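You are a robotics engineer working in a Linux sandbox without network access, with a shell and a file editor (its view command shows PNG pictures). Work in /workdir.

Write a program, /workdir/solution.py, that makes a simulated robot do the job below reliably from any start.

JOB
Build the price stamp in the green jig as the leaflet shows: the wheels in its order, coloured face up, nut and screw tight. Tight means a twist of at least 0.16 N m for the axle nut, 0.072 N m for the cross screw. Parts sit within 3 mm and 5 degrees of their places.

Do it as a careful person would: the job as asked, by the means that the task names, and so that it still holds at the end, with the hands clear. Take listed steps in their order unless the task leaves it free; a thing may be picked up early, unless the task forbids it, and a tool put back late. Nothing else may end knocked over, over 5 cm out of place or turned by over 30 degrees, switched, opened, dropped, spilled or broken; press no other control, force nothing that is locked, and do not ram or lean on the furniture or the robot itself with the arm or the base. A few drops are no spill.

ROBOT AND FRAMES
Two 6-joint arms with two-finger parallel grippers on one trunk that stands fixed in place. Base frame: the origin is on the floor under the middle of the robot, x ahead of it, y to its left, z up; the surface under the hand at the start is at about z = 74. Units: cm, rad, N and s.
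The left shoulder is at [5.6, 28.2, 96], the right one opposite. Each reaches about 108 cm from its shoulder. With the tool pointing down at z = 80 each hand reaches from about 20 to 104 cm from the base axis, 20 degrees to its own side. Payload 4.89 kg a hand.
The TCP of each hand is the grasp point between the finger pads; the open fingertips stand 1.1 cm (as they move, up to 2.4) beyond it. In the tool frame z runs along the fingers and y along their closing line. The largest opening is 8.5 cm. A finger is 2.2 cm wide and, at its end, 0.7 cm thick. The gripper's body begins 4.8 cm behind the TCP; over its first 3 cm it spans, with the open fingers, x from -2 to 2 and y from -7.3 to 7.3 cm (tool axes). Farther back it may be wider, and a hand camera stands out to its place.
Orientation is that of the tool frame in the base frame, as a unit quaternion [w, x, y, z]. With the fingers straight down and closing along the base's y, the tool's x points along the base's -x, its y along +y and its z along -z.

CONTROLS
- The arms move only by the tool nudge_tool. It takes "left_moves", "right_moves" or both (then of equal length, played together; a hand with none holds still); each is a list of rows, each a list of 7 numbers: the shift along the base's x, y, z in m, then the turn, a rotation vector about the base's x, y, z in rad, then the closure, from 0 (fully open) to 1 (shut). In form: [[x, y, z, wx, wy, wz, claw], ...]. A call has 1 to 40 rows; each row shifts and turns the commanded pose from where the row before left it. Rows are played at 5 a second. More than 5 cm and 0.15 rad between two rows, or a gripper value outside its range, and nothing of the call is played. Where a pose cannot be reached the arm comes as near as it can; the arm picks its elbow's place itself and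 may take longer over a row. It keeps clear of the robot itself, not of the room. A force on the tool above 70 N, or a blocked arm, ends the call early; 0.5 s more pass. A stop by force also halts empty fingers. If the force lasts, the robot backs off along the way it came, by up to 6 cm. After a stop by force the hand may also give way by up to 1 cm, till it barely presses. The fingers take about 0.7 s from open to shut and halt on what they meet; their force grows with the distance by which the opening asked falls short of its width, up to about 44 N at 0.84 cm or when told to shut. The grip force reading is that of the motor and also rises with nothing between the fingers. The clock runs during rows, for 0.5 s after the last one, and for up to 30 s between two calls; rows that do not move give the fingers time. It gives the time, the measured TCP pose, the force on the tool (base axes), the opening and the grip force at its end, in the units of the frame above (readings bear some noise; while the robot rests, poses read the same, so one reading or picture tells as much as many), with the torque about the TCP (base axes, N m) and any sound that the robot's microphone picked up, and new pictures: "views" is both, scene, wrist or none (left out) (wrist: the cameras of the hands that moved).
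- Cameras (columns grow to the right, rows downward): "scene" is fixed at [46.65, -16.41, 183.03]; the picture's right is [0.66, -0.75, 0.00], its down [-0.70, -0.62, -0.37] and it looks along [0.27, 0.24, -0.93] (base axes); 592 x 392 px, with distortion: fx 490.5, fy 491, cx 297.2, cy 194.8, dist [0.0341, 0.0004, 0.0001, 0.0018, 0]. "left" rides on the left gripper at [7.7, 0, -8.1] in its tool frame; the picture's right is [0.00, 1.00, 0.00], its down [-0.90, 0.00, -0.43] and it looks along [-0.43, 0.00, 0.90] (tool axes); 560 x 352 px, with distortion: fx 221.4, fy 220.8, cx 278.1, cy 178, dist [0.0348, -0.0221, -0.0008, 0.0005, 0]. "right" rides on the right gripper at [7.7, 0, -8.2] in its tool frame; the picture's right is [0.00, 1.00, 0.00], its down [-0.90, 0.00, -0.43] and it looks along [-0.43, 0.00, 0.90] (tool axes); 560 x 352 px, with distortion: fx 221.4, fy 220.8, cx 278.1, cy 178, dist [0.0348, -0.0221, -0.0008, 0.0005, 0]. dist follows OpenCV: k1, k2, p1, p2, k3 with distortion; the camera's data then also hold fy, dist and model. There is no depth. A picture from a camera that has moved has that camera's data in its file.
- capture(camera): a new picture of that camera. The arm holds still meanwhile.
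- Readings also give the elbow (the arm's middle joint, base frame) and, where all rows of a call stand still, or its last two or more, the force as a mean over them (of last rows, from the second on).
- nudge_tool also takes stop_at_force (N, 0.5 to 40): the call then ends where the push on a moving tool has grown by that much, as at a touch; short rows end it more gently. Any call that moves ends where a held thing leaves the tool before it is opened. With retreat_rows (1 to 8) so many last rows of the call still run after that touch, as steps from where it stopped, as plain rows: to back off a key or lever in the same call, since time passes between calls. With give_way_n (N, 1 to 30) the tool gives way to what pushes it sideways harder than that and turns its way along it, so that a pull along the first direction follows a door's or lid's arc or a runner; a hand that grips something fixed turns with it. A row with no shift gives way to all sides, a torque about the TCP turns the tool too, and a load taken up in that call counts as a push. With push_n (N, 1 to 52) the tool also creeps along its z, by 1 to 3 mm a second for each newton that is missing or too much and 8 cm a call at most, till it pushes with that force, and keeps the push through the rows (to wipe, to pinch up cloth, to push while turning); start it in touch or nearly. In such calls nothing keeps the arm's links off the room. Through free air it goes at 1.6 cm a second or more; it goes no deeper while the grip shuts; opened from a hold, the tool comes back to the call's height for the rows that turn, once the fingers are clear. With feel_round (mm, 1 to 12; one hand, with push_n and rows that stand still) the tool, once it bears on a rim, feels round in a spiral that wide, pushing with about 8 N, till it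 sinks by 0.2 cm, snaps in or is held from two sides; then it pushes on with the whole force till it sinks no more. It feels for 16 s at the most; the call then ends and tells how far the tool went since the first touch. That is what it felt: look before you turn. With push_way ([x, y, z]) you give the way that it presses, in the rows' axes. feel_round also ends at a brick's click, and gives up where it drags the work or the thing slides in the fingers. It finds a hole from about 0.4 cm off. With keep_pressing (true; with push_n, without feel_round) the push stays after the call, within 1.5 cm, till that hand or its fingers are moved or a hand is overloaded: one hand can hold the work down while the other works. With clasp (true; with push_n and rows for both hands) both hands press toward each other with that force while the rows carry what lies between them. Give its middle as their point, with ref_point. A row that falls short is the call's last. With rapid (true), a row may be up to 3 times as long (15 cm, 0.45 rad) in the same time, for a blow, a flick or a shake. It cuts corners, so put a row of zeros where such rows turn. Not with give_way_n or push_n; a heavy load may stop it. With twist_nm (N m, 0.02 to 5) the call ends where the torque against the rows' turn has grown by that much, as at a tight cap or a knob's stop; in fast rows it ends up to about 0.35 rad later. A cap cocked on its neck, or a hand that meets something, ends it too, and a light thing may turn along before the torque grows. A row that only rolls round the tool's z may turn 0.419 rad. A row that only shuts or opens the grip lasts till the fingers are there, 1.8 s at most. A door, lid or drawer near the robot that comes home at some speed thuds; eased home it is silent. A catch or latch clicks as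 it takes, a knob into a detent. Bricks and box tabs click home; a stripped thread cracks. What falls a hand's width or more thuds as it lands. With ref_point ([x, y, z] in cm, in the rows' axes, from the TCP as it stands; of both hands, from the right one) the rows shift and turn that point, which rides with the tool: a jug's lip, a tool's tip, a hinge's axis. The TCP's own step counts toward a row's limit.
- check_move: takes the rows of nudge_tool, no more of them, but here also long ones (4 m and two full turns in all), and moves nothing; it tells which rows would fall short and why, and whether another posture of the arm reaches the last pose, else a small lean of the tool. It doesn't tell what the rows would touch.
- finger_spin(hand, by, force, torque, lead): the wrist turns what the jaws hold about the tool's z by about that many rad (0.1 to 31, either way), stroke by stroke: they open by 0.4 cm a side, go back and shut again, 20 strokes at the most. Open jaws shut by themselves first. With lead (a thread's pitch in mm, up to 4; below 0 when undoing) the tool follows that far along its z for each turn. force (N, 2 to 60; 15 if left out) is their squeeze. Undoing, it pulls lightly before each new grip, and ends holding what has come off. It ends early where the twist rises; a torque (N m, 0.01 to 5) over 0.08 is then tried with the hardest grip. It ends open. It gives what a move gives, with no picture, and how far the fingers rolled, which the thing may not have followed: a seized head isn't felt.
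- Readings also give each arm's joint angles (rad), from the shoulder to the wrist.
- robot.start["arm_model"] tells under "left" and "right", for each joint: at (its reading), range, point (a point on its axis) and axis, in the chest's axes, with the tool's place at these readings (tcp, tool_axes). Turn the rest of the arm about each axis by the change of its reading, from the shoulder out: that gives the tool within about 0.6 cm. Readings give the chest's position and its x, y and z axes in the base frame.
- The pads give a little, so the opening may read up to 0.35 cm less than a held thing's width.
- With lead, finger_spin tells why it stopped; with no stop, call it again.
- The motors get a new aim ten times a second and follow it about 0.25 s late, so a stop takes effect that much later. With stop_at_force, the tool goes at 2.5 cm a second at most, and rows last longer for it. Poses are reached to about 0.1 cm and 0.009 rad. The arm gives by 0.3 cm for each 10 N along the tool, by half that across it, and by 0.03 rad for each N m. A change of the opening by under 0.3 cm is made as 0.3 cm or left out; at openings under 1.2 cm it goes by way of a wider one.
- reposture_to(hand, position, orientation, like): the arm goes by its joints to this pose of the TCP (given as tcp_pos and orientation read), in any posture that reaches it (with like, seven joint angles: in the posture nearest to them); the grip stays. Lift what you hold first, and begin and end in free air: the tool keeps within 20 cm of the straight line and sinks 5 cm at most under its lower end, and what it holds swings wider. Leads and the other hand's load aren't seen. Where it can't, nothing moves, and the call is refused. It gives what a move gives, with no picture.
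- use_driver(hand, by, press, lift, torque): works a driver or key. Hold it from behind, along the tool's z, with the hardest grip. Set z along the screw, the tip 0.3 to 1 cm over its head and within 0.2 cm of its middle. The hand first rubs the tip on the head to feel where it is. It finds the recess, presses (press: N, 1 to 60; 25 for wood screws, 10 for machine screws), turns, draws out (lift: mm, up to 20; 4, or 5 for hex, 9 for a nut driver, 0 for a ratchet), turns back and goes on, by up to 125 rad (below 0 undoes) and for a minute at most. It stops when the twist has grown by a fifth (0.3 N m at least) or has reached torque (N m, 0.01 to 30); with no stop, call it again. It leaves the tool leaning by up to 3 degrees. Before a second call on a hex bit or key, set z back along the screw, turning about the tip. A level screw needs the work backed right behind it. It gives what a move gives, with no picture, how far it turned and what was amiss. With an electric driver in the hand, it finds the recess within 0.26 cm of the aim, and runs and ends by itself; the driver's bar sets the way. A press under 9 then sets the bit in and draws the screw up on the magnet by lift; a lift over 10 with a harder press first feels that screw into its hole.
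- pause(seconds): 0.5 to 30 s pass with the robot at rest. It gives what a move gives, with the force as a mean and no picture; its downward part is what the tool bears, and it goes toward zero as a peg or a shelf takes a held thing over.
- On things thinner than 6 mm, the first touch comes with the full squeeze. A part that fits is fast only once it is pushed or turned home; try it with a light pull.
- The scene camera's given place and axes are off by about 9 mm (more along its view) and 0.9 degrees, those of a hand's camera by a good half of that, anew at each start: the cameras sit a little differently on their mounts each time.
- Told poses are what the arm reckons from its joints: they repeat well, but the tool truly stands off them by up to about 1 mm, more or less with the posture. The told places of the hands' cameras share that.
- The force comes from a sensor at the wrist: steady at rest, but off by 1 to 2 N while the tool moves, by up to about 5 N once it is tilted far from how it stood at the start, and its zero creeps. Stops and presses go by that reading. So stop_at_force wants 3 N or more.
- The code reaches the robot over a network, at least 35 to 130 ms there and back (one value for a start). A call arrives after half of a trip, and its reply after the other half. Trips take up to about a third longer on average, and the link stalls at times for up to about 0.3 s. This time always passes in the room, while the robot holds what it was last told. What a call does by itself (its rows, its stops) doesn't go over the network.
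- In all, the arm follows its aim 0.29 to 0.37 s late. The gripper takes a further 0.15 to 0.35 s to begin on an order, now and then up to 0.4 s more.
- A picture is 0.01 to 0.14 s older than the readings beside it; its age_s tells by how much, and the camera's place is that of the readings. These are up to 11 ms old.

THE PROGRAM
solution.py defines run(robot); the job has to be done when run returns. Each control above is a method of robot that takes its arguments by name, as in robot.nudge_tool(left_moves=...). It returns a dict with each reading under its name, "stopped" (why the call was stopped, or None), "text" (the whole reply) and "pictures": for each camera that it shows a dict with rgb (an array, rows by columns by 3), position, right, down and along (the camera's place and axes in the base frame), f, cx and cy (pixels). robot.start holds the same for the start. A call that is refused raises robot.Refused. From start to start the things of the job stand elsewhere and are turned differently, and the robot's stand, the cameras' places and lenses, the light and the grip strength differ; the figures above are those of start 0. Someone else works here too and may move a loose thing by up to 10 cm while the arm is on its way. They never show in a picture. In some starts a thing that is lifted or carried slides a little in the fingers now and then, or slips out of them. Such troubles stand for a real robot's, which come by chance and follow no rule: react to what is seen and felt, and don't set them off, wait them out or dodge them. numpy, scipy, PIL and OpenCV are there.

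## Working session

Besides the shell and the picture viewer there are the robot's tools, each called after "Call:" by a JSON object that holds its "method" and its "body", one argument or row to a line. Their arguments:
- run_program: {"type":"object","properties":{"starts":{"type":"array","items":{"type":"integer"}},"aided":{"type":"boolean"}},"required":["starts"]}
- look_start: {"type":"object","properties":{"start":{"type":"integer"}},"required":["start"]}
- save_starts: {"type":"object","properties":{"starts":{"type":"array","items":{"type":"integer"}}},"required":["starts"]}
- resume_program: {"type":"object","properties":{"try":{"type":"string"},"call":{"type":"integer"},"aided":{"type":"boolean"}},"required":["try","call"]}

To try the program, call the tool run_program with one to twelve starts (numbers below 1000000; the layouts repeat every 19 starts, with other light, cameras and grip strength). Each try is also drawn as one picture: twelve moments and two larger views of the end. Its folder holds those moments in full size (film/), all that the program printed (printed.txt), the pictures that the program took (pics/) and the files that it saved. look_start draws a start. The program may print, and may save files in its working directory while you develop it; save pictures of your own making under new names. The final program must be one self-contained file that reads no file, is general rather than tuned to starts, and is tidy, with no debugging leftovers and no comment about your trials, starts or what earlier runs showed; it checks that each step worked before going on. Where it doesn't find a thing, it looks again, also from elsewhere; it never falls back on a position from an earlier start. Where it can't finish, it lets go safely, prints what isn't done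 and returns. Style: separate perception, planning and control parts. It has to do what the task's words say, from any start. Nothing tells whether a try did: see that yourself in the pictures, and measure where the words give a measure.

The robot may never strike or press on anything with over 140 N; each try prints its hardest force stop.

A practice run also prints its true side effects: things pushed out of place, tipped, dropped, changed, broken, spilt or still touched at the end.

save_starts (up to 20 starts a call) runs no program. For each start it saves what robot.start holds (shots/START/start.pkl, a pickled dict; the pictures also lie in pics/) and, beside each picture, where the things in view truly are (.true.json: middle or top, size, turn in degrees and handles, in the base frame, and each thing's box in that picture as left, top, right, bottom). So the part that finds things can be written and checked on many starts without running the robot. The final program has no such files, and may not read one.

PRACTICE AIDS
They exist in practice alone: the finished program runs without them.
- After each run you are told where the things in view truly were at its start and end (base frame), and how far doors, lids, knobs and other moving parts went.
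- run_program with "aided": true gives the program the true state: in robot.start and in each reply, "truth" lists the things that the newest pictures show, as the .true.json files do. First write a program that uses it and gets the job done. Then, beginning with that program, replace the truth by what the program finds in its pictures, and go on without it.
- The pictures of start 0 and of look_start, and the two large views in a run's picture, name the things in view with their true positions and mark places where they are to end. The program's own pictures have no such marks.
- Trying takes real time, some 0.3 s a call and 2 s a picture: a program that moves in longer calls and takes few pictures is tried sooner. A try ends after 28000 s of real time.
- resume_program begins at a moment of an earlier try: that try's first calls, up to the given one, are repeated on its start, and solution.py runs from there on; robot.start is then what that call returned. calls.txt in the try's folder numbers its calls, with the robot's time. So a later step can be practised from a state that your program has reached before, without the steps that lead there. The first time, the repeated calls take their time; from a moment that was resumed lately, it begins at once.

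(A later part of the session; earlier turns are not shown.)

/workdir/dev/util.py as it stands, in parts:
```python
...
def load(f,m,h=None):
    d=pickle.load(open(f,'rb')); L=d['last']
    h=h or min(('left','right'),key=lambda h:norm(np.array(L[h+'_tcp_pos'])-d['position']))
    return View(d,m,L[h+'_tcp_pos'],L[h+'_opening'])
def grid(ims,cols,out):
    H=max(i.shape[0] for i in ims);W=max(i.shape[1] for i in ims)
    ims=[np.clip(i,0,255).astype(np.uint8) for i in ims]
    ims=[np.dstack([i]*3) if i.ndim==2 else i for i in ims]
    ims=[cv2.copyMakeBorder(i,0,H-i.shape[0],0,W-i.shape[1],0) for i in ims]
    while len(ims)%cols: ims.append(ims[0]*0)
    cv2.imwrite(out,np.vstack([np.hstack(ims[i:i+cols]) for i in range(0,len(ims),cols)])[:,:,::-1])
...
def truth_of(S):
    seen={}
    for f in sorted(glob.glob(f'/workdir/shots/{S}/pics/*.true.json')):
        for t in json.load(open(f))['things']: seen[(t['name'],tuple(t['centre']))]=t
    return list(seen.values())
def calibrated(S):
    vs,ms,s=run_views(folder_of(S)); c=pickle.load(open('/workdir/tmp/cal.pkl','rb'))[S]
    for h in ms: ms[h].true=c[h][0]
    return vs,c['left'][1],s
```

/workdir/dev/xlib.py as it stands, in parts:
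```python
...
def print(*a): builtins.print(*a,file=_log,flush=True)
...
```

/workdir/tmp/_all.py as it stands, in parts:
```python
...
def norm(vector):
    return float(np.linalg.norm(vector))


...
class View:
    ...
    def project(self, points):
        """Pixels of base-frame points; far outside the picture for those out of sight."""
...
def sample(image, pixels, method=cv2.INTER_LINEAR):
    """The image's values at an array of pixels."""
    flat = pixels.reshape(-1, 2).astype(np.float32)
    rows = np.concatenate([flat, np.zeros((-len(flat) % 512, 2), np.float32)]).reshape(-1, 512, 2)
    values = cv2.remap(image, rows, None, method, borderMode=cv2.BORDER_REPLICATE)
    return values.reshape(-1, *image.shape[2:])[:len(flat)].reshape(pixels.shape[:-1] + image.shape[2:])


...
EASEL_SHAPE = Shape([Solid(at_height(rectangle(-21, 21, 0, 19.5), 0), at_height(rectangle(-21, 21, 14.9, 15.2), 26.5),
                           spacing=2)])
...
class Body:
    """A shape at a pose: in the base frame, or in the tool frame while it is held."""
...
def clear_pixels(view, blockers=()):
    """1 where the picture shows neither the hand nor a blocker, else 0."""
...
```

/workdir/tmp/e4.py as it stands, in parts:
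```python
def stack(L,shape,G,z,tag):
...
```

```bash
cd /workdir && cat dev/xlib.py tmp/e4.py tmp/e6.py tmp/e7.py tmp/e8.py
```

```text
# ---- experiment helpers (dev only)
import pickle
np.set_printoptions(precision=3,suppress=True,linewidth=170)
MOUNTS0={'left':[[0.00359, -0.90157, -0.43263, 8.01782], [0.99999, 0.00498, -0.00207, 0.07007], [0.00402, -0.43261, 0.90157, -9.25659], [0.0, 0.0, 0.0, 1.0]],
'right':[[0.00469, -0.90526, -0.42483, 7.51662], [0.99993, 0.00884, -0.0078, 0.06646], [0.01082, -0.42476, 0.90524, -7.03225], [0.0, 0.0, 0.0, 1.0]]}
JIG=level_pose((79.8,8.51,74.02),rad(-90))
def show(F): return '%s yaw %.2f lean %.2f'%(F[:3,3],np.degrees(yaw_of(F)),np.degrees(lean_of(F)))
class Rob:
    def __init__(s,robot):
        s.r=robot; s.start=dict(robot.start); s.Refused=robot.Refused; s.truth={}
        d=pickle.load(open('/workdir/shots/0/start.pkl','rb')) if False else None
    def __getattr__(s,k):
        def f(**kw):
            r=getattr(s.r,k)(**kw)
            if r.get('truth'): s.seen=r['truth']
            return r
        return f
def setup(robot):
    rb=Rob(robot); arms={}
    if 'arm_model' not in rb.start: rb.start['arm_model']=ARM_MODEL
    pics=dict(rb.start.get('pictures') or {})
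    for h in ('left','right'):
        if h not in pics: pics[h]=robot.capture(camera=h)['pictures'][h]
    rb.start['pictures']=pics
    if 'left_tcp_pos' not in rb.start: rb.start.update({k:v for k,v in robot.pause(seconds=.5).items() if k!='pictures'})
    for h in ('left','right'):
        a=arms[h]=Arm(rb,h); a.mount.told=np.array(TOLD0[h]); a.mount.true=np.array(MOUNTS0[h])
        a.closure=1.0 if a.reading('gripper_force')>30 else max(0,1-a.opening/8.51)
    return rb,arms['left'],arms['right']
def snap(a,name):
    v=a.look()
    pickle.dump(dict(rgb=v.rgb.astype(np.uint8),tool=v.tool,opening=v.opening,focal=v.focal,centre=v.centre,dist=v.dist,true=v.mount.true,told=v.mount.told),open(name+'.pkl','wb'))
    return v
def st(a,tag):
    r=a.reply
    print('%-14s'%tag,'t',r['t'],a.tool[:3,3],'F',r.get(a.hand+'_mean force',r[a.hand+'_wrist_force']),'T',r[a.hand+'_torque'],'op',a.opening,'gf',r[a.hand+'_gripper_force'],'|',r['stopped'],'|',r.get('sound'))
def extra(a):
    print('   TEXT', ' / '.join(l for l in a.reply['text'].split('\n') if not l.startswith(('left_','right_','chest','t:'))))
def aim_at(target,axes,dist):
    return pose(np.array(target)-axes@(np.array([7.7,0,-8.1])+dist*np.array([-.43,0,.903])),axes)
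def tips_at(point,axes,opening):
    return pose(np.array(point)-axes[:,2]*fingertip(opening),axes)
def up(a,z):
    T=a.tool; T[2,3]=max(z,T[2,3]); return T
def over(T,z):
    T=T.copy(); T[2,3]=z; return T
def truth(rb,name,near):
    c=[t for t in rb.seen if t['name']==name]
    return min(c,key=lambda t:norm(np.array(t['centre'][:2])-near[:2]))
def locate(rb,a,name,shape,near,heading,tag,tilt=0,z=92,guess=None,spread=(.5,.5,.2,0,0,.2)):
    vs=[]
    for k,dy in enumerate((-3,3)):
        A=tool_axes(heading,tilt)
        T=aim_at(np.array(near)+A[:,1]*dy,A,z-74+7)
        if k==0: a.move(up(a,z),over(T,max(z,T[2,3])),T)
        else: a.move(T)
        vs.append(snap(a,f'{tag}{k}'))
    t=truth(rb,name,np.array(near)); print(t)
    F=guess(t)
    F=best_guesses(vs,shape,[F],shift_grid(.4,.1))[0]
    b=fit(vs,shape,F,spread); print(tag,show(b.frame),'support %.2f'%b.support)
    return b.frame
def in_hand(a,shape,G,tag,spread=(.3,.1,.3,.02,.1,.02)):
    v=snap(a,tag); b=fit([v],shape,G,spread,held=True)
    print(tag,'in hand offset',offset_between(G,b.frame),'support %.2f'%b.support)
    return b.frame,v
def descend(a,dz,force=5,tag='descend',step=.3):
    s=a.move(shifted(a.tool,-EZ*dz),stride=step,stop_at_force=force); st(a,tag); return s
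ARM_MODEL={'left': {'at': [0.02827, 0.09407, 0.0, 1.86122, 1.95564, 1.5708, 0.0288], 'range': [[-2.96706, 2.96706], [-1.65806, 1.95477], [0.0, 0.0], [0.03491, 2.86234], [-1.15192, 4.76475], [-2.96706, 2.96706], [-3.05433, 3.05433]], 'point': [[6.0, 42.0, 0.0], [5.61, 28.21, 0.0], [5.61, 28.21, 0.0], [9.97, 41.19, 42.31], [46.3, 40.16, 27.61], [45.94, 27.46, 27.61], [55.93, 27.18, 17.61]], 'axis': [[0.0, 0.0, -1.0], [0.0283, 0.9996, 0.0], [0.0, 0.0, 0.0], [0.0283, 0.9996, 0.0], [-0.0283, -0.9996, 0.0], [0.9996, -0.0283, 0.0003], [-0.0003, 0.0, 1.0]], 'slides': [False, False, False, False, False, False, False], 'tcp': [55.94, 27.18, 3.41], 'tool_axes': [[-1.0, -0.0005, -0.0003], [-0.0005, 1.0, 0.0], [0.0003, 0.0, -1.0]]}, 'right': {'at': [0.13701, 0.42795, 0.0, 1.44042, 1.86803, 1.57115, 0.13736], 'range': [[-2.96706, 2.96706], [-1.65806, 1.95477], [0.0, 0.0], [0.03491, 2.86234], [-1.15192, 4.76475], [-2.96706, 2.96706], [-3.05433, 3.05433]], 'point': [[6.0, -42.0, 0.0], [4.12, -28.33, 0.0], [4.12, -28.33, 0.0], [23.38, -38.9, 38.67], [60.5, -33.78, 27.17], [58.77, -21.2, 27.17], [68.67, -19.84, 17.17]], 'axis': [[0.0, 0.0, 1.0], [-0.1366, 0.9906, 0.0], [0.0, 0.0, 0.0], [-0.1366, 0.9906, 0.0], [0.1366, -0.9906, 0.0], [-0.9906, -0.1366, 0.0004], [-0.0003, -0.0003, -1.0]], 'slides': [False, False, False, False, False, False, False], 'tcp': [68.67, -19.84, 2.96], 'tool_axes': [[-1.0, 0.0003, 0.0003], [0.0003, 1.0, -0.0003], [-0.0003, -0.0003, -1.0]]}}
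TOLD0={'left': [[7.582562763618613e-05, -0.9029381256509756, -0.42977056145852643, 7.649999999999999], [0.9999999255301443, 0.00023109308248095775, -0.0003090884873681152, 0.14000000000000057], [0.0003784047832514463, -0.42977050601674605, 0.9029380759320821, -8.030000000000001], [0.0, 0.0, 0.0, 1.0]], 'right': [[-0.0006331054096648883, -0.9032075931455782, -0.4292034981937038, 7.809999999999995], [0.9999997635420521, -0.0004565836183801683, -0.0005142443383241655, -0.00999999999999801], [0.00026850210487962793, -0.4292037222759978, 0.9032076686405226, -8.149999999999991], [0.0, 0.0, 0.0, 1.0]]}
_log=open('log.txt','w')
import builtins
def print(*a): builtins.print(*a,file=_log,flush=True)
def st(a,tag):
    r=a.reply
    print('%-10s'%tag,'t',r['t'],a.tool[:3,3],'F',r.get(a.hand+'_mean force',r[a.hand+'_wrist_force']),'T',r[a.hand+'_torque'],'op',a.opening,'gf',r[a.hand+'_gripper_force'],'|',(r['stopped'] or '').replace('the force on the tool changed by as much as was asked; the commanded pose now lies on the row\'s line, as far along as the tool got','TOUCH'))
def extra(a):
    t=[l for l in a.reply['text'].split('\n') if not l.startswith(('left_','right_','chest','t:','left joints allow','right joints allow','stopped in row'))]
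    if t: print('   TEXT', ' / '.join(t))
PL=level_pose((79.79,8.49,74.95),rad(-90))
HEX=[(0,0),(0,1),(0,-1),(.87,.5),(-.87,-.5),(-.87,.5),(.87,-.5),(0,2),(0,-2),(.87,1.5),(-.87,-1.5),(-.87,1.5),(.87,-1.5),(1.7,0),(-1.7,0)]
def peck(a,T,depth,pitch,lift=.3):
    "T: tool pose where the part's bottom is level with the rim"
    for k,o in enumerate(HEX):
        H=shifted(T,(o[0]*pitch,o[1]*pitch,lift))
        if k: a.move(over(a.tool,H[2,3]))
        a.settle(H)
        s=descend(a,lift+depth,force=4,step=.1,tag='peck%d'%k); print('     off',(a.tool-T)[:3,3])
        if not s or a.tool[2,3]<T[2,3]-depth*.7: return True
def lying(p,yaw): return level_pose((p[0],p[1],74.33),yaw)@pose(rotation=rot(EY*rad(80)))@pose((0,0,-.88))
def find_screw(rb,R,p,tag):
    vs=[]
    for k,(h,t) in enumerate(((0,0),(60,0),(-60,0),(0,20))):
        A=tool_axes(rad(h),rad(t)); R.move(aim_at((p[0],p[1],74.3),A,17.5)); vs.append(snap(R,f'{tag}{k}')); tr=truth(rb,'cross screw',np.array(p)); p=tr['centre']
    F=best_guesses(vs,SCREW_SHAPE,[lying(p,rad(a)) for a in range(0,360,10)],shift_grid(.3,.05))[0]
    b=fit(vs,SCREW_SHAPE,F,(.02,.3,.3,.2,0,0),reaches=(2,1.5,1.5,1.5)); print(tr,show(b.frame),apply(b.frame,(0,0,.88)),b.support); return b.frame
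def stack(L,shape,G,z,tag):
    P=PL
    A=tool_axes(rad(-90))
    def at(p): return pose(np.array(p)-A@G[:3,3],A)
    top=P[2,3]+AXLE
    L.move(up(L,90),over(at(P[:3,3]),90)); L.settle(at((79.78,8.46-3,top+.6)))
    G,v=in_hand(L,shape,G,tag+'h1',spread=(.2,.1,.01,.005,.01,.02))
    b=fit([v],AXLE_SHAPE,P,(.3,.3,.01,0,0,.01),blockers=[Body(shape,v.tool@G),Body(BLOCK_SHAPE,P@pose((4.3,0,.4))),Body(Shape([prism(circle(2.1),.4,z-P[2,3])]),P)]); print('plate',show(b.frame),b.support)
    c=b.frame[:3,3].copy(); c[2]=top
    peck(L,at(c),.8,.13)
    s=descend(L,(L.tool@G)[2,3]-z+.5,force=5,step=.4); print('    at',(L.tool@G)[:3,3]-c,'above seat',(L.tool@G)[2,3]-z); extra(L)
    L.grip(L.opening+.9); extra(L)
    L.move(shifted(L.tool,EZ*(87-L.tool[2,3])),stride=2); snap(L,tag+'after')
def first(rb,L,R):
    z=76.65
    for k,(w,s) in enumerate([((64.8,10.4,74),27.6),((86.4,13.9,74),33.4),((75.6,25.6,74.5),39.2),((77.1,38.5,74.5),None)]):
        F=locate(rb,L,'type wheel',WHEEL_SHAPE,w,rad(-10),f'w{k}',z=90,guess=lambda t:level_pose(t['centre'][:2]+[t['foot_top_z'][0]],rad(t['yaw']+18)),spread=(.5,.5,.01,0,0,.2))
        L.grip(5.2)
        h=(yaw_of(F)+rad(18)+rad(18))%rad(36)-rad(18)
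        T=tips_at(apply(F,(0,0,.15)),tool_axes(h),3.9)
        L.move(over(T,88)); L.settle(shifted(T,EZ*2)); L.move(T,stride=.3,stop_at_force=5); st(L,'at grasp')
        L.grip(0); st(L,'gripped'); G=inverse(L.tool)@F
        L.move(shifted(L.tool,EZ*4))
        stack(L,WHEEL_SHAPE,G,z,f'w{k}'); z+=.9
        if s is None: break
        F=locate(rb,L,'spacer',SPACER_SHAPE,(86.4,s,75.5),rad(0),f's{k}',z=90,guess=lambda t:level_pose(t['centre'][:2]+[75.3],0),spread=(.5,.5,.01,0,0,0))
        L.grip(3.6)
        T=tips_at(apply(F,(0,0,.02)),tool_axes(rad(-45)),2.6)
        L.move(over(T,84)); L.settle(shifted(T,EZ*2)); L.move(T,stride=.3,stop_at_force=5); st(L,'at grasp')
        L.grip(0); st(L,'gripped'); G=inverse(L.tool)@F
        L.move(shifted(L.tool,EZ*4),stride=1)
        stack(L,SPACER_SHAPE,G,z,f's{k}'); z+=.4
    L.move(up(L,95),pose((55,35,98),DOWN))
    F=locate(rb,R,'cover plate',COVER_SHAPE,(72.3,-16,75.5),rad(0),'c',z=90,guess=lambda t:level_pose(t['centre'][:2]+[75.3],rad(t['yaw']))@pose((-2.3,0,0)),spread=(.5,.5,.01,0,0,.1))
    R.grip(4.2)
    T=F@tips_at((2.3,0,-.1),tool_axes(math.pi),3)
    R.move(over(T,86)); R.settle(shifted(T,EZ*2)); R.move(T,stride=.3,stop_at_force=5); st(R,'at grasp')
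    R.grip(0); st(R,'gripped'); G=inverse(R.tool)@F
    R.move(shifted(R.tool,EZ*4),stride=1)
    goal=PL@pose((0,0,AXLE))
    R.move(up(R,90),over(goal@inverse(G),90)); R.settle(shifted(goal,(-3.5,0,.8))@inverse(G))
    G,v=in_hand(R,COVER_SHAPE,G,'ch1',spread=(.2,.1,.01,.005,.01,.02))
    b=fit([v],BLOCK_SHAPE,PL@pose((4.3,0,.4)),(.3,.3,.01,0,0,.02),blockers=[Body(COVER_SHAPE,v.tool@G)]); print('block',show(b.frame),b.support)
    goal=b.frame@pose((-4.3,0,AXLE-.4))
    peck(R,goal@inverse(G),.8,.13)
    descend(R,2,step=.2); print('cover',show(R.tool@G)); snap(R,'cdown')
    R.grip(4); R.move(shifted(R.tool,EZ*5)); snap(R,'cafter')
    R.move(up(R,95),pose((60,-42,100),DOWN))

def nut(rb,L,R):
    print('NUT')
    F=locate(rb,R,'axle nut',NUT_SHAPE,(98.8,-22.4,74.7),rad(5),'n',z=86,tilt=rad(18),guess=lambda t:level_pose(t['centre'][:2]+[74],0),spread=(.5,.5,.01,0,0,0))
    R.grip(4)
    T=tips_at(apply(F,(0,0,.5)),tool_axes(rad(5),rad(18)),2.8)
    R.move(shifted(T,EZ*5)); R.settle(shifted(T,EZ*2)); R.move(T,stride=.3,stop_at_force=5); st(R,'at grasp')
    R.grip(0); st(R,'gripped'); G=inverse(R.tool)@F
    R.move(shifted(R.tool,(-3,0,12)))
    snap(R,'nh0')
    S=level_pose((64,-1,74),0)@inverse(G)
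    R.move(over(S,89),shifted(S,EZ*1)); descend(R,2,step=.2); R.grip(4); R.move(shifted(R.tool,EZ*8)); R.move(up(R,95),pose((60,-42,100),DOWN))
    F=locate(rb,L,'axle nut',NUT_SHAPE,(64,-1,74.7),rad(-10),'nn',z=88,guess=lambda t:level_pose(t['centre'][:2]+[74],0),spread=(.5,.5,.01,0,0,0))
    L.grip(4)
    T=tips_at(apply(F,(0,0,.3)),tool_axes(rad(-10)),2.8)
    L.move(shifted(T,EZ*5)); L.settle(shifted(T,EZ*2)); L.move(T,stride=.3,stop_at_force=5); st(L,'at grasp')
    L.grip(0); st(L,'gripped'); G=inverse(L.tool)@F
    A=tool_axes(rad(0))
    def at(p): return pose(np.array(p)-A@G[:3,3],A)
    top=PL[2,3]+AXLE
    L.move(up(L,90),over(at(PL[:3,3]),90)); L.settle(at((79.8+3,8.5,top+.6)))
    G,v=in_hand(L,NUT_SHAPE,G,'nh1',spread=(.2,.1,.01,.005,.01,0))
    b=fit([v],AXLE_SHAPE,PL,(.3,.3,.01,0,0,.0),blockers=[Body(NUT_SHAPE,v.tool@G),Body(COVER_SHAPE,PL@pose((0,0,6.6))),Body(BLOCK_SHAPE,PL@pose((4.3,0,.4))),Body(Shape([prism(circle(2.1),.4,6.6)]),PL)]); print('plate',show(b.frame),b.support)
    c=b.frame[:3,3].copy(); c[2]=top
    L.settle(at(c+(0,0,.3))); descend(L,2,force=4,step=.1); print('   at',(L.tool@G)[:3,3]-c); snap(L,'ndown')
    print('MARK nut on axle')
    for k in range(3):
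        L.reply=rb.finger_spin(hand='left',by=3.0,force=20,torque=.2,lead=1.25); st(L,'spin'); extra(L); print('   at',(L.tool@G)[:3,3]-c, 'yaw',np.degrees(split_axes(L.tool[:3,:3])[0])); snap(L,f'nspin{k}'); print(truth(rb,'axle nut',c))
def run(robot):
    rb,L,R=setup(robot)
    first(rb,L,R); nut(rb,L,R)
def run(robot):
    rb,L,R=setup(robot)
    F=find_screw(rb,R,(78.6,-8.4),'sa')
    R.grip(2.8)
    T=tips_at(apply(F,(0,0,.88))*(1,1,0)+(0,.45,74.1),tool_axes(yaw_of(F)-rad(90)),1.8)
    R.move(over(T,86)); R.settle(shifted(T,EZ*3)); R.move(T,stride=.3,stop_at_force=4); st(R,'at grasp')
    R.grip(0); st(R,'gripped'); R.move(shifted(R.tool,EZ*5),stride=1); snap(R,'sl0')
    S=pose((61,-9,T[2,3]),T[:3,:3]); R.move(over(S,R.tool[2,3]),shifted(S,EZ*.5)); descend(R,1,force=4,step=.1); R.grip(2.8); R.move(shifted(R.tool,EZ*4))
    F=find_screw(rb,R,(61,-9.4),'sb')
    R.grip(1.4)
    c=apply(F,(0,0,0.05)); T=tips_at((c[0],c[1],74),tool_axes(yaw_of(F)+math.pi),.4)
    R.move(over(T,80)); R.settle(shifted(T,EZ*.6)); descend(R,1.2,force=4,step=.1); R.move(shifted(R.tool,EZ*.05)); st(R,'at grasp')
    R.grip(0); st(R,'gripped'); G=inverse(R.tool)@F; R.move(shifted(R.tool,EZ*5),stride=1); st(R,'lifted')
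    G,v=in_hand(R,SCREW_SHAPE,G,'sh0',spread=(.03,.1,.3,.2,.01,0)); print('G',G)
    A=tool_axes(rad(-90),rad(-45)); R.move(tips_at((58,-5,86),A,.4)); st(R,'offer')
    H=R.tool@G; head=apply(H,(0,0,SCREW-SCREW_HEAD)); z=-H[:3,2]; x=-EX; x=unit(x-z*(x@z)); B=np.column_stack([x,np.cross(z,x),z]); print('head',head,B)
    L.grip(1.8)
    for k,d in enumerate((14,8,4,2)):
        T=tips_at(head-z*d,B,.9); L.move(T,stop_at_force=6) if k>1 else L.move(T); st(L,'near %d'%d); print('  err',(L.tool-T)[:3,3]); extra(L); snap(L,f'hl{k}'); snap(R,f'hr{k}')
    r=rb.capture(camera='scene')
    T=tips_at(head,B,.9); L.settle(tips_at(head-z*.8,B,.9)); L.move(T,stride=.1,stop_at_force=4); st(L,'at head'); print('  err',(L.tool-T)[:3,3]); extra(L); snap(L,'hl5'); snap(R,'hr5')
    L.grip(0); st(L,'gripped'); extra(L); snap(L,'hl6'); snap(R,'hr6')
    R.grip(1.5); st(R,'let go'); L.reply=R.reply; L.move(L.tool@pose((0,0,-2.5)),stride=.5); st(L,'back'); snap(L,'hl7'); snap(R,'hr7')
def twist(L,by,nm):
    t0=L.reading('torque')[2]
    s=L.play([[0,0,0,0,0,-.02]]*int(by/.02),twist_nm=nm); st(L,'twist'); extra(L); print('   t0',t0,'yaw',np.degrees(split_axes(L.tool[:3,:3])[0]))
    L.reply=L.robot.pause(seconds=.5); st(L,'   pause')
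def run(robot):
    rb,L,R=setup(robot)
    L.closure=1.0
    L.move(L.tool@pose((0,0,-6))); R.move(R.tool@pose((0,0,-6)),pose((60,-42,100),DOWN))
    G=pose((0,0,fingertip(.87)+SCREW-SCREW_HEAD),np.diag([1.,-1,-1]))
    A=tool_axes(0)
    def at(p): return pose(np.array(p)-A@G[:3,3],A)
    C=level_pose((79.8,8.5,81.57),rad(-89))
    hole=apply(C,(4.3,0,.38))
    L.move(over(at(hole),90)); L.settle(at(hole+(1.5,0,.6)))
    G,v=in_hand(L,SCREW_SHAPE,G,'sh1',spread=(.2,.1,.05,.1,.02,0)); print(G)
    b=fit([v],COVER_SHAPE,C,(.3,.3,.01,0,0,.03),blockers=[Body(SCREW_SHAPE,v.tool@G),Body(NUT_SHAPE,C@pose((0,0,.4)))]); print('cover',show(b.frame),b.support)
    hole=apply(b.frame,(4.3,0,.38))
    peck(L,at(hole),.6,.1); snap(L,'sd0')
    descend(L,1.5,force=4,step=.1); print('   at',(L.tool@G)[:3,3]-hole); snap(L,'sd1'); print(truth(rb,'cross screw',hole))
    for k in range(6):
        L.reply=rb.finger_spin(hand='left',by=16.0,force=20,torque=.1,lead=.7); st(L,'spin'); extra(L); print('yaw',np.degrees(split_axes(L.tool[:3,:3])[0])); snap(L,f'sspin{k}'); print(truth(rb,'cross screw',hole))
        if L.reply['stopped']: break
    L.grip(0); st(L,'gripped')
    for nm in (.08,.12,.2,.3,.4): twist(L,.6,nm); snap(L,'x'); print(truth(rb,'cross screw',hole))
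def tz(L,n=4):
    o=[]
    for _ in range(n):
        L.reply=L.robot.pause(seconds=.5); o.append(L.reading('torque')[2])
    return np.array(o)
def state(rb,L,tag):
    t0=L.reading('torque')[2]; t=tz(L); L.look()
    y={k:truth(rb,k,np.array((80,4))) ['yaw'] for k in ('cross screw','handle block','cover plate','axle plate')}
    print(tag,'hand %.1f'%np.degrees(split_axes(L.tool[:3,:3])[0]),'Tz',t0,t,'op',L.opening,L.reading('gripper_force'),list(y.values()))
def run(robot):
    rb,L,R=setup(robot)
    state(rb,L,'open')
    L.grip(0); state(rb,L,'shut')
    for k in range(14):
        L.play([[0,0,0,0,0,-.035 if k<8 else -.15]]); state(rb,L,'cw')
    L.grip(1.5); state(rb,L,'open'); L.grip(0); state(rb,L,'shut')
    for k in range(14):
        L.play([[0,0,0,0,0,.035 if k<8 else .15]]); state(rb,L,'ccw')
    L.grip(1.5); state(rb,L,'open')
```

View /workdir/start0/pics/000_scene.png

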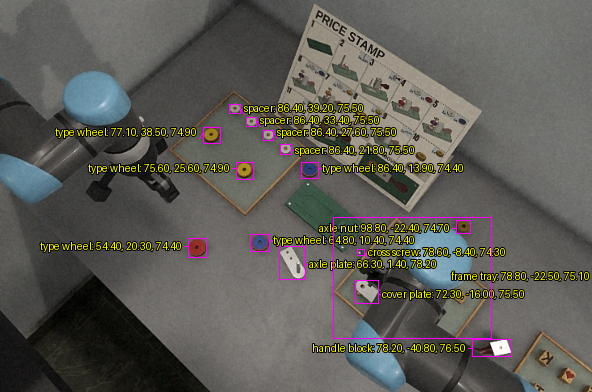

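```bash
cd /workdir && cat > tmp/t23.py <<'EOF'
exec(open('/workdir/dev/util.py').read())
for S in range(19):
    vs,J,s=calibrated(S)
    o='%2d J(%.0f,%.0f) '%(S,*J[:2,3])
    for t in sorted(truth_of(S),key=lambda t:t['name']):
        if t['name'] in('spacer',): continue
        o+='%s(%.0f,%.0f,%.1f|%.0f) '%(''.join(w[0] for w in t['name'].split()),*t['centre'],t['yaw'])
    print(o)
print(truth_of(3))
EOF
python3 tmp/t23.py | cut -c1-1500; ls runs | tail -5; ls runs/014_start3 | head -50
```

```text
 0 J(80,9) an(99,-22,74.7|62) ap(66,1,78.2|71) cp(72,-16,75.5|-90) cs(79,-8,74.3|-65) ft(79,-22,75.1|-90) hb(78,-41,76.5|143) ss(72,-28,76.1|-90) tw(54,20,74.4|-22) tw(86,14,74.4|-33) tw(65,10,74.4|-62) tw(76,26,74.9|166) tw(77,38,74.9|-127) 
 1 J(75,14) an(80,-34,74.7|-59) ap(75,-13,78.7|-76) cp(69,-9,75.5|-91) cs(59,-32,74.3|126) ft(76,-15,75.1|-91) hb(54,3,76.5|-123) ss(69,-20,76.1|-91) tw(84,12,74.4|117) tw(100,37,74.4|114) tw(65,13,74.4|-137) tw(66,34,74.9|-14) tw(80,57,74.4|-114) 
 2 J(70,14) an(61,2,74.7|110) ap(65,-16,78.7|-78) cp(59,-17,75.5|-78) cs(93,-16,74.4|-12) ft(66,-22,75.1|-78) hb(76,15,76.9|-148) ss(61,-28,76.1|-78) tw(62,33,74.9|91) tw(44,24,74.4|119) tw(52,14,74.4|-161) tw(60,16,74.4|-137) tw(82,57,74.4|-13) 
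 3 J(70,8) an(66,-42,74.7|-29) ap(55,-10,78.2|-164) cp(64,-17,75.5|-92) cs(67,-28,74.8|-111) hb(74,-29,77.0|-119) ss(63,-28,76.1|-92) tw(86,39,74.4|-48) tw(75,20,74.4|-73) tw(52,-1,74.4|88) tw(60,2,74.4|-148) tw(52,10,74.4|-82) twt(66,35,74.8|-89) 
 4 J(75,8) an(58,-11,74.7|-156) ap(83,-7,78.2|-171) cp(67,-16,75.5|-90) cs(91,-25,74.4|-159) hb(89,-41,76.5|-157) ss(67,-28,76.1|-90) tw(56,2,74.4|-20) tw(60,32,74.4|-67) tw(96,40,74.4|175) tw(83,49,74.4|-124) tw(55,38,74.4|-83) twt(74,30,74.8|-90) 
 5 J(70,8) an(69,-37,75.2|-88) ap(78,-5,78.2|-30) cp(57,-19,75.5|-90) cs(78,-30,74.4|-50) ft(63,-25,75.1|-90) hb(60,-1,76.5|-71) ss(56,-30,76.1|-90) tw(70,26,74.9|-92) tw(71,50,74.4|-158) tw(46,17,74.4|89) tw(66,34,74.9|87) tw(82,46,74.4|-119) 
 6 J(65,3) an(46,-7,74.7|61) ap(66,-23,78.7|76) cp(59,-22,75.5|-92) cs(66,-47,74.3|167) hb(60,-3,76.9|-19) ss(58,-33,76.1|-92) tw(72,8,74.4|-36) tw(51,4,74.4|115) tw(91,32,74.4|105) tw(42,9,74.4|120) tw(84,41,74.4|40) twt(64,26,74.8|-90) 
 7 J(75,4) an(76,-29,75.2|-43) ap(76,-17,78.7|-14) cp(63,-17,75.5|-93) cs(62,-45,74.3|129) ft(69,-24,75.1|-93) hb(57,-15,76.9|-74) ss(62,-28,76.1|-93) tw(72,29,74.9|108) tw(85,-0,74.4|-97) tw(76,18,74.9|15) tw(65,-2,74.4|105) tw(65,8,74.4|-146) 
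 8 J(65,4) an(52,-6,74.7|-129) ap(74,-15,78.2|-169) cp(46,-24,75.5|-80) cs(60,-20,74.8|-85) ft(54,-29,75.1|-80) hb(56,-26,77.5|22) ss(48,-35,76.1|-80) tw(56,1,74.4|-51) tw(69,38,74.4|41) tw(46,4,74.4|-48) tw(46,22,74.9|29) tw(74,-2,74.4|87) 
 9 J(75,4) an(94,-41,74.7|101) ap(84,-8,78.2|59) cp(67,-21,75.5|-90) cs(87,-15,74.4|75) hb(82,4,76.5|-121) ss(67,-32,76.1|-90) tw(74,20,74.9|97) tw(52,30,74.4|-61) tw(63,-10,74.4|-109) tw(58,5,74.4|-134) tw(76,46,74.4|40) twt(74,26,74.8|-90) 
10 J(65,14) an(82,-25,74.7|148) ap(48,4,78.2|-94) cp(52,-16,75.5|-80) cs(57,-19,74.8|-168) ft(60,-21,75.1|-80) hb(45,-16,76.9|-11) ss(54,-27,76.1|-80) tw(55,14,74.4|-114) tw(46,30,74.9|114) tw(52,48,74.9|151) tw(56,2,74.4|137) tw(55,37,74.9|84) 
11 J(70,18) an(65,3,74.7|153) ap(51,4,78.2|-177) cp(53,-9,75.5|-86) cs(70,-24,74.8|-48) ft(60,-16,75.1|-86) hb(77,14,76.8|129) ss(54,-21,76.1|-86) tw(62,61,74.4|57) tw(60,20,74.4|173) tw(68,41,74.9|166) tw(48,16,74.4|123) tw(96,47,74.4|-153) 
12 J(80,9) an(94,-27,74.7|-26) ap(80,-11,78.2|10) cp(69,-21,75.5|-85) cs(80,-36,74.9|-107) hb(71,-3,76.5|75) ss(70,-32,76.1|-85) tw(106,31,74.4|-37) tw(93,45,74.4|-168) tw(69,11,74.4|-3) tw(89,34,74.4|69) tw(88,17,74.4|54) twt(68,29,74.8|-91) 
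13 J(65,9) an(61,-23,75.2|-1) ap(52,-3,78.2|-74) cp(55,-21,75.5|-75) cs(66,-13,74.8|66) hb(84,-34,76.5|-152) ss(58,-32,76.1|-75) tw(73,13,74.4|-12) tw(56,14,74.4|49) tw(48,43,74.4|-52) tw(72,-1,74.4|-157) tw(43,10,74.4|-134) twt(65,33,74.8|-94) 
14 J(80,3) an(78,-27,75.2|-84) ap(70,-30,78.7|66) cp(62,-22,75.5|-101) cs(63,-40,74.9|-122) ft(68,-30,75.1|-101) hb(71,-7,76.5|-126) ss(60,-34,76.1|-101) tw(65,5,74.4|87) tw(70,44,74.4|145) tw(105,32,74.4|57) tw(77,13,74.9|-32) tw(61,14,74.4|72) 
15 J(75,9) an(84,3,74.7|-57) ap(57,-19,78.2|-85) cp(67,-16,75.5|-90) cs(68,0,74.4|-51) hb(92,-28,76.5|63) ss(67,-28,76.1|-90) tw(66,34,74.9|105) tw(86,44,74.4|-95) tw(56,28,74.4|93) tw(52,18,74.4|125) tw(66,12,74.4|-166) twt(75,29,74.8|-90) 
16 J(75,8) an(85,-8,74.7|152) ap(88,-28,78.2|-86) cp(64,-21,75.5|-82) cs(67,-22,74.9|74) ft(71,-26,75.1|-82) hb(61,-4,76.5|-24) ss(65,-32,76.1|-82) tw(52,12,74.4|-83) tw(69,23,74.9|81) tw(57,36,74.4|-44) tw(84,13,74.4|62) tw(97,36,74.4|-153) 
17 J(70,3) an(60,-13,75.2|-70) ap(56,-24,78.7|119) cp(47,-19,75.5|-69) cs(77,-49,74.3|-81) ft(56,-23,75.1|-69) hb(70,-25,76.7|-133) ss(51,-30,76.1|-69) tw(60,19,74.9|147) tw(67,43,74.4|-179) tw(78,-9,74.4|-81) tw(88,37,74.4|30) tw(40,20,74.4|70) 
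18 J(75,8) an(56,2,74.7|-158) ap(90,-29,78.2|129) cp(67,-16,75.5|-90) cs(85,-41,74.4|90) hb(81,-4,76.9|134) ss(67,-28,76.1|-90) tw(54,9,74.4|38) tw(98,38,74.4|-126) tw(84,14,74.4|97) tw(66,-2,74.4|-153) tw(64,15,74.4|65) twt(70,35,74.8|-96) 
[{'name': 'axle plate', 'centre': [54.9, -10.2, 78.2], 'size': [7.6, 3.0, 8.5], 'yaw': -164.0, 'tilt': 0, 'foot_top_z': [74.0, 82.5], 'box': [363, 220, 388, 263]}, {'name': 'handle block', 'centre': [73.6, -28.7, 77.0], 'size': [9.5, 2.8, 6.2], 'yaw': -119.0, 'tilt': 18, 'foot_top_z': [72.6, 81.4], 'box': [420, 132, 445, 155]}, {'name': 'cover plate', 'centre': [63.5, -16.6, 75.5], 'size': [7.6, 3.0, 0.4], 'yaw': -92.0, 'tilt': 0, 'foot_top_z': [75.3, 75.7], 'box': [380, 193, 417, 209]}, {'name': 'type wheel', 'centre': [86.1, 39.3, 74.4], 'size': [4.1, 3.9, 0.9], 'yaw': -48.0, 'tilt': 0, 'foot_top_z': [74.0, 74.9], 'box': [129, 120, 148, 138]}, {'name': 'spacer', 'centre': [73.6, 44.0, 75.5], 'size': [2.6, 2.6, 0.4], 'yaw': -89.0, 'tilt': 0, 'foot_top_z': [75.3, 75.7], 'box': [108, 174, 120, 185]}, {'name': 'type wheel', 'centre': [74.7, 20.1, 74.4], 'size': [4.1, 3.9, 0.9], 'yaw': -73.0, 'tilt': 0, 'foot_top_z': [74.0, 74.9], 'box': [216, 159, 235, 178]}, {'name': 'spacer', 'centre': [73.7, 38.2, 75.5], 'size': [2.6, 2.6, 0.4], 'yaw': -89.0, 'tilt': 0, 'foot_top_z': [75.3, 75.7], 'box': [135, 171, 148, 183]}, {'name': 'type wheel', 'centre': [51.7, -1.1, 74.4], 'size': [4.1, 3.9, 0.9], 'yaw': 88.0, 'tilt': 0, 'foot_top_z': [74.0, 74.9], 'box': [322, 252, 342, 272]}, {'name': 'spacer', 'centre': [73.8, 32.4, 75.5], 'size': [2.6, 2.6, 0.4], 'yaw': -89.0, 'tilt': 0, 'foot_top_z': [75.3, 75.7], 'box': [163, 169, 175, 180]}, {'name': 'type wheel', 'centre': [59.8, 1.5, 74.4], 's
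015_start14
015_start15
015_start16
015_start17
015_start18
calls.txt
film
film.png
pics
printed.txt
solution.py
start.pkl
v000_over.pkl
v001_over.pkl
v002_over.pkl
v003_over.pkl
v004_cal.pkl
v005_cal.pkl
v006_cal.pkl
v007_cal.pkl
v008_cal.pkl
v009_cal.pkl
v010_cal.pkl
v011_cal.pkl
v012_sur.pkl
v013_sur.pkl
v014_sur.pkl
v015_sur.pkl
v016_sur.pkl
v017_sur.pkl
v018_cal.pkl
v019_cal.pkl
v020_cal.pkl
v021_cal.pkl
v022_cal.pkl
v023_cal.pkl
v024_cal.pkl
v025_cal.pkl
v026_sur.pkl
v027_sur.pkl
v028_sur.pkl
v029_sur.pkl
v030_sur.pkl
v031_sur.pkl
```

```bash
cd /workdir && cat > tmp/t24.py <<'EOF'
exec(open('/workdir/dev/util.py').read())
def mosaic(S,res=.25):
    vs,J,s=calibrated(S); F=pickle.load(open('tmp/leaf.pkl','rb'))[S]
    xs=np.arange(115,30,-res); ys=np.arange(78,-68,-res)
    P=np.stack(np.broadcast_arrays(xs[:,None],ys,74.5),-1)
    acc=np.zeros(P.shape); w=np.zeros(P.shape[:2])
    for v in vs:
        if v.tag!='sur': continue
        px=v.project(P); ok=sample(clear_pixels(v,[Body(EASEL_SHAPE,F)]),px)>.99
        q=ok/np.linalg.norm(P-v.eye,axis=2)
        m=q>w; acc[m]=sample(v.rgb,px)[m]*(110/v.brightness); w=np.maximum(w,q)
    return acc
grid([mosaic(S) for S in eval(sys.argv[1])],3,'tmp/a.png')
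EOF
python3 tmp/t24.py 'range(9)'
```

```text
(no output)
```

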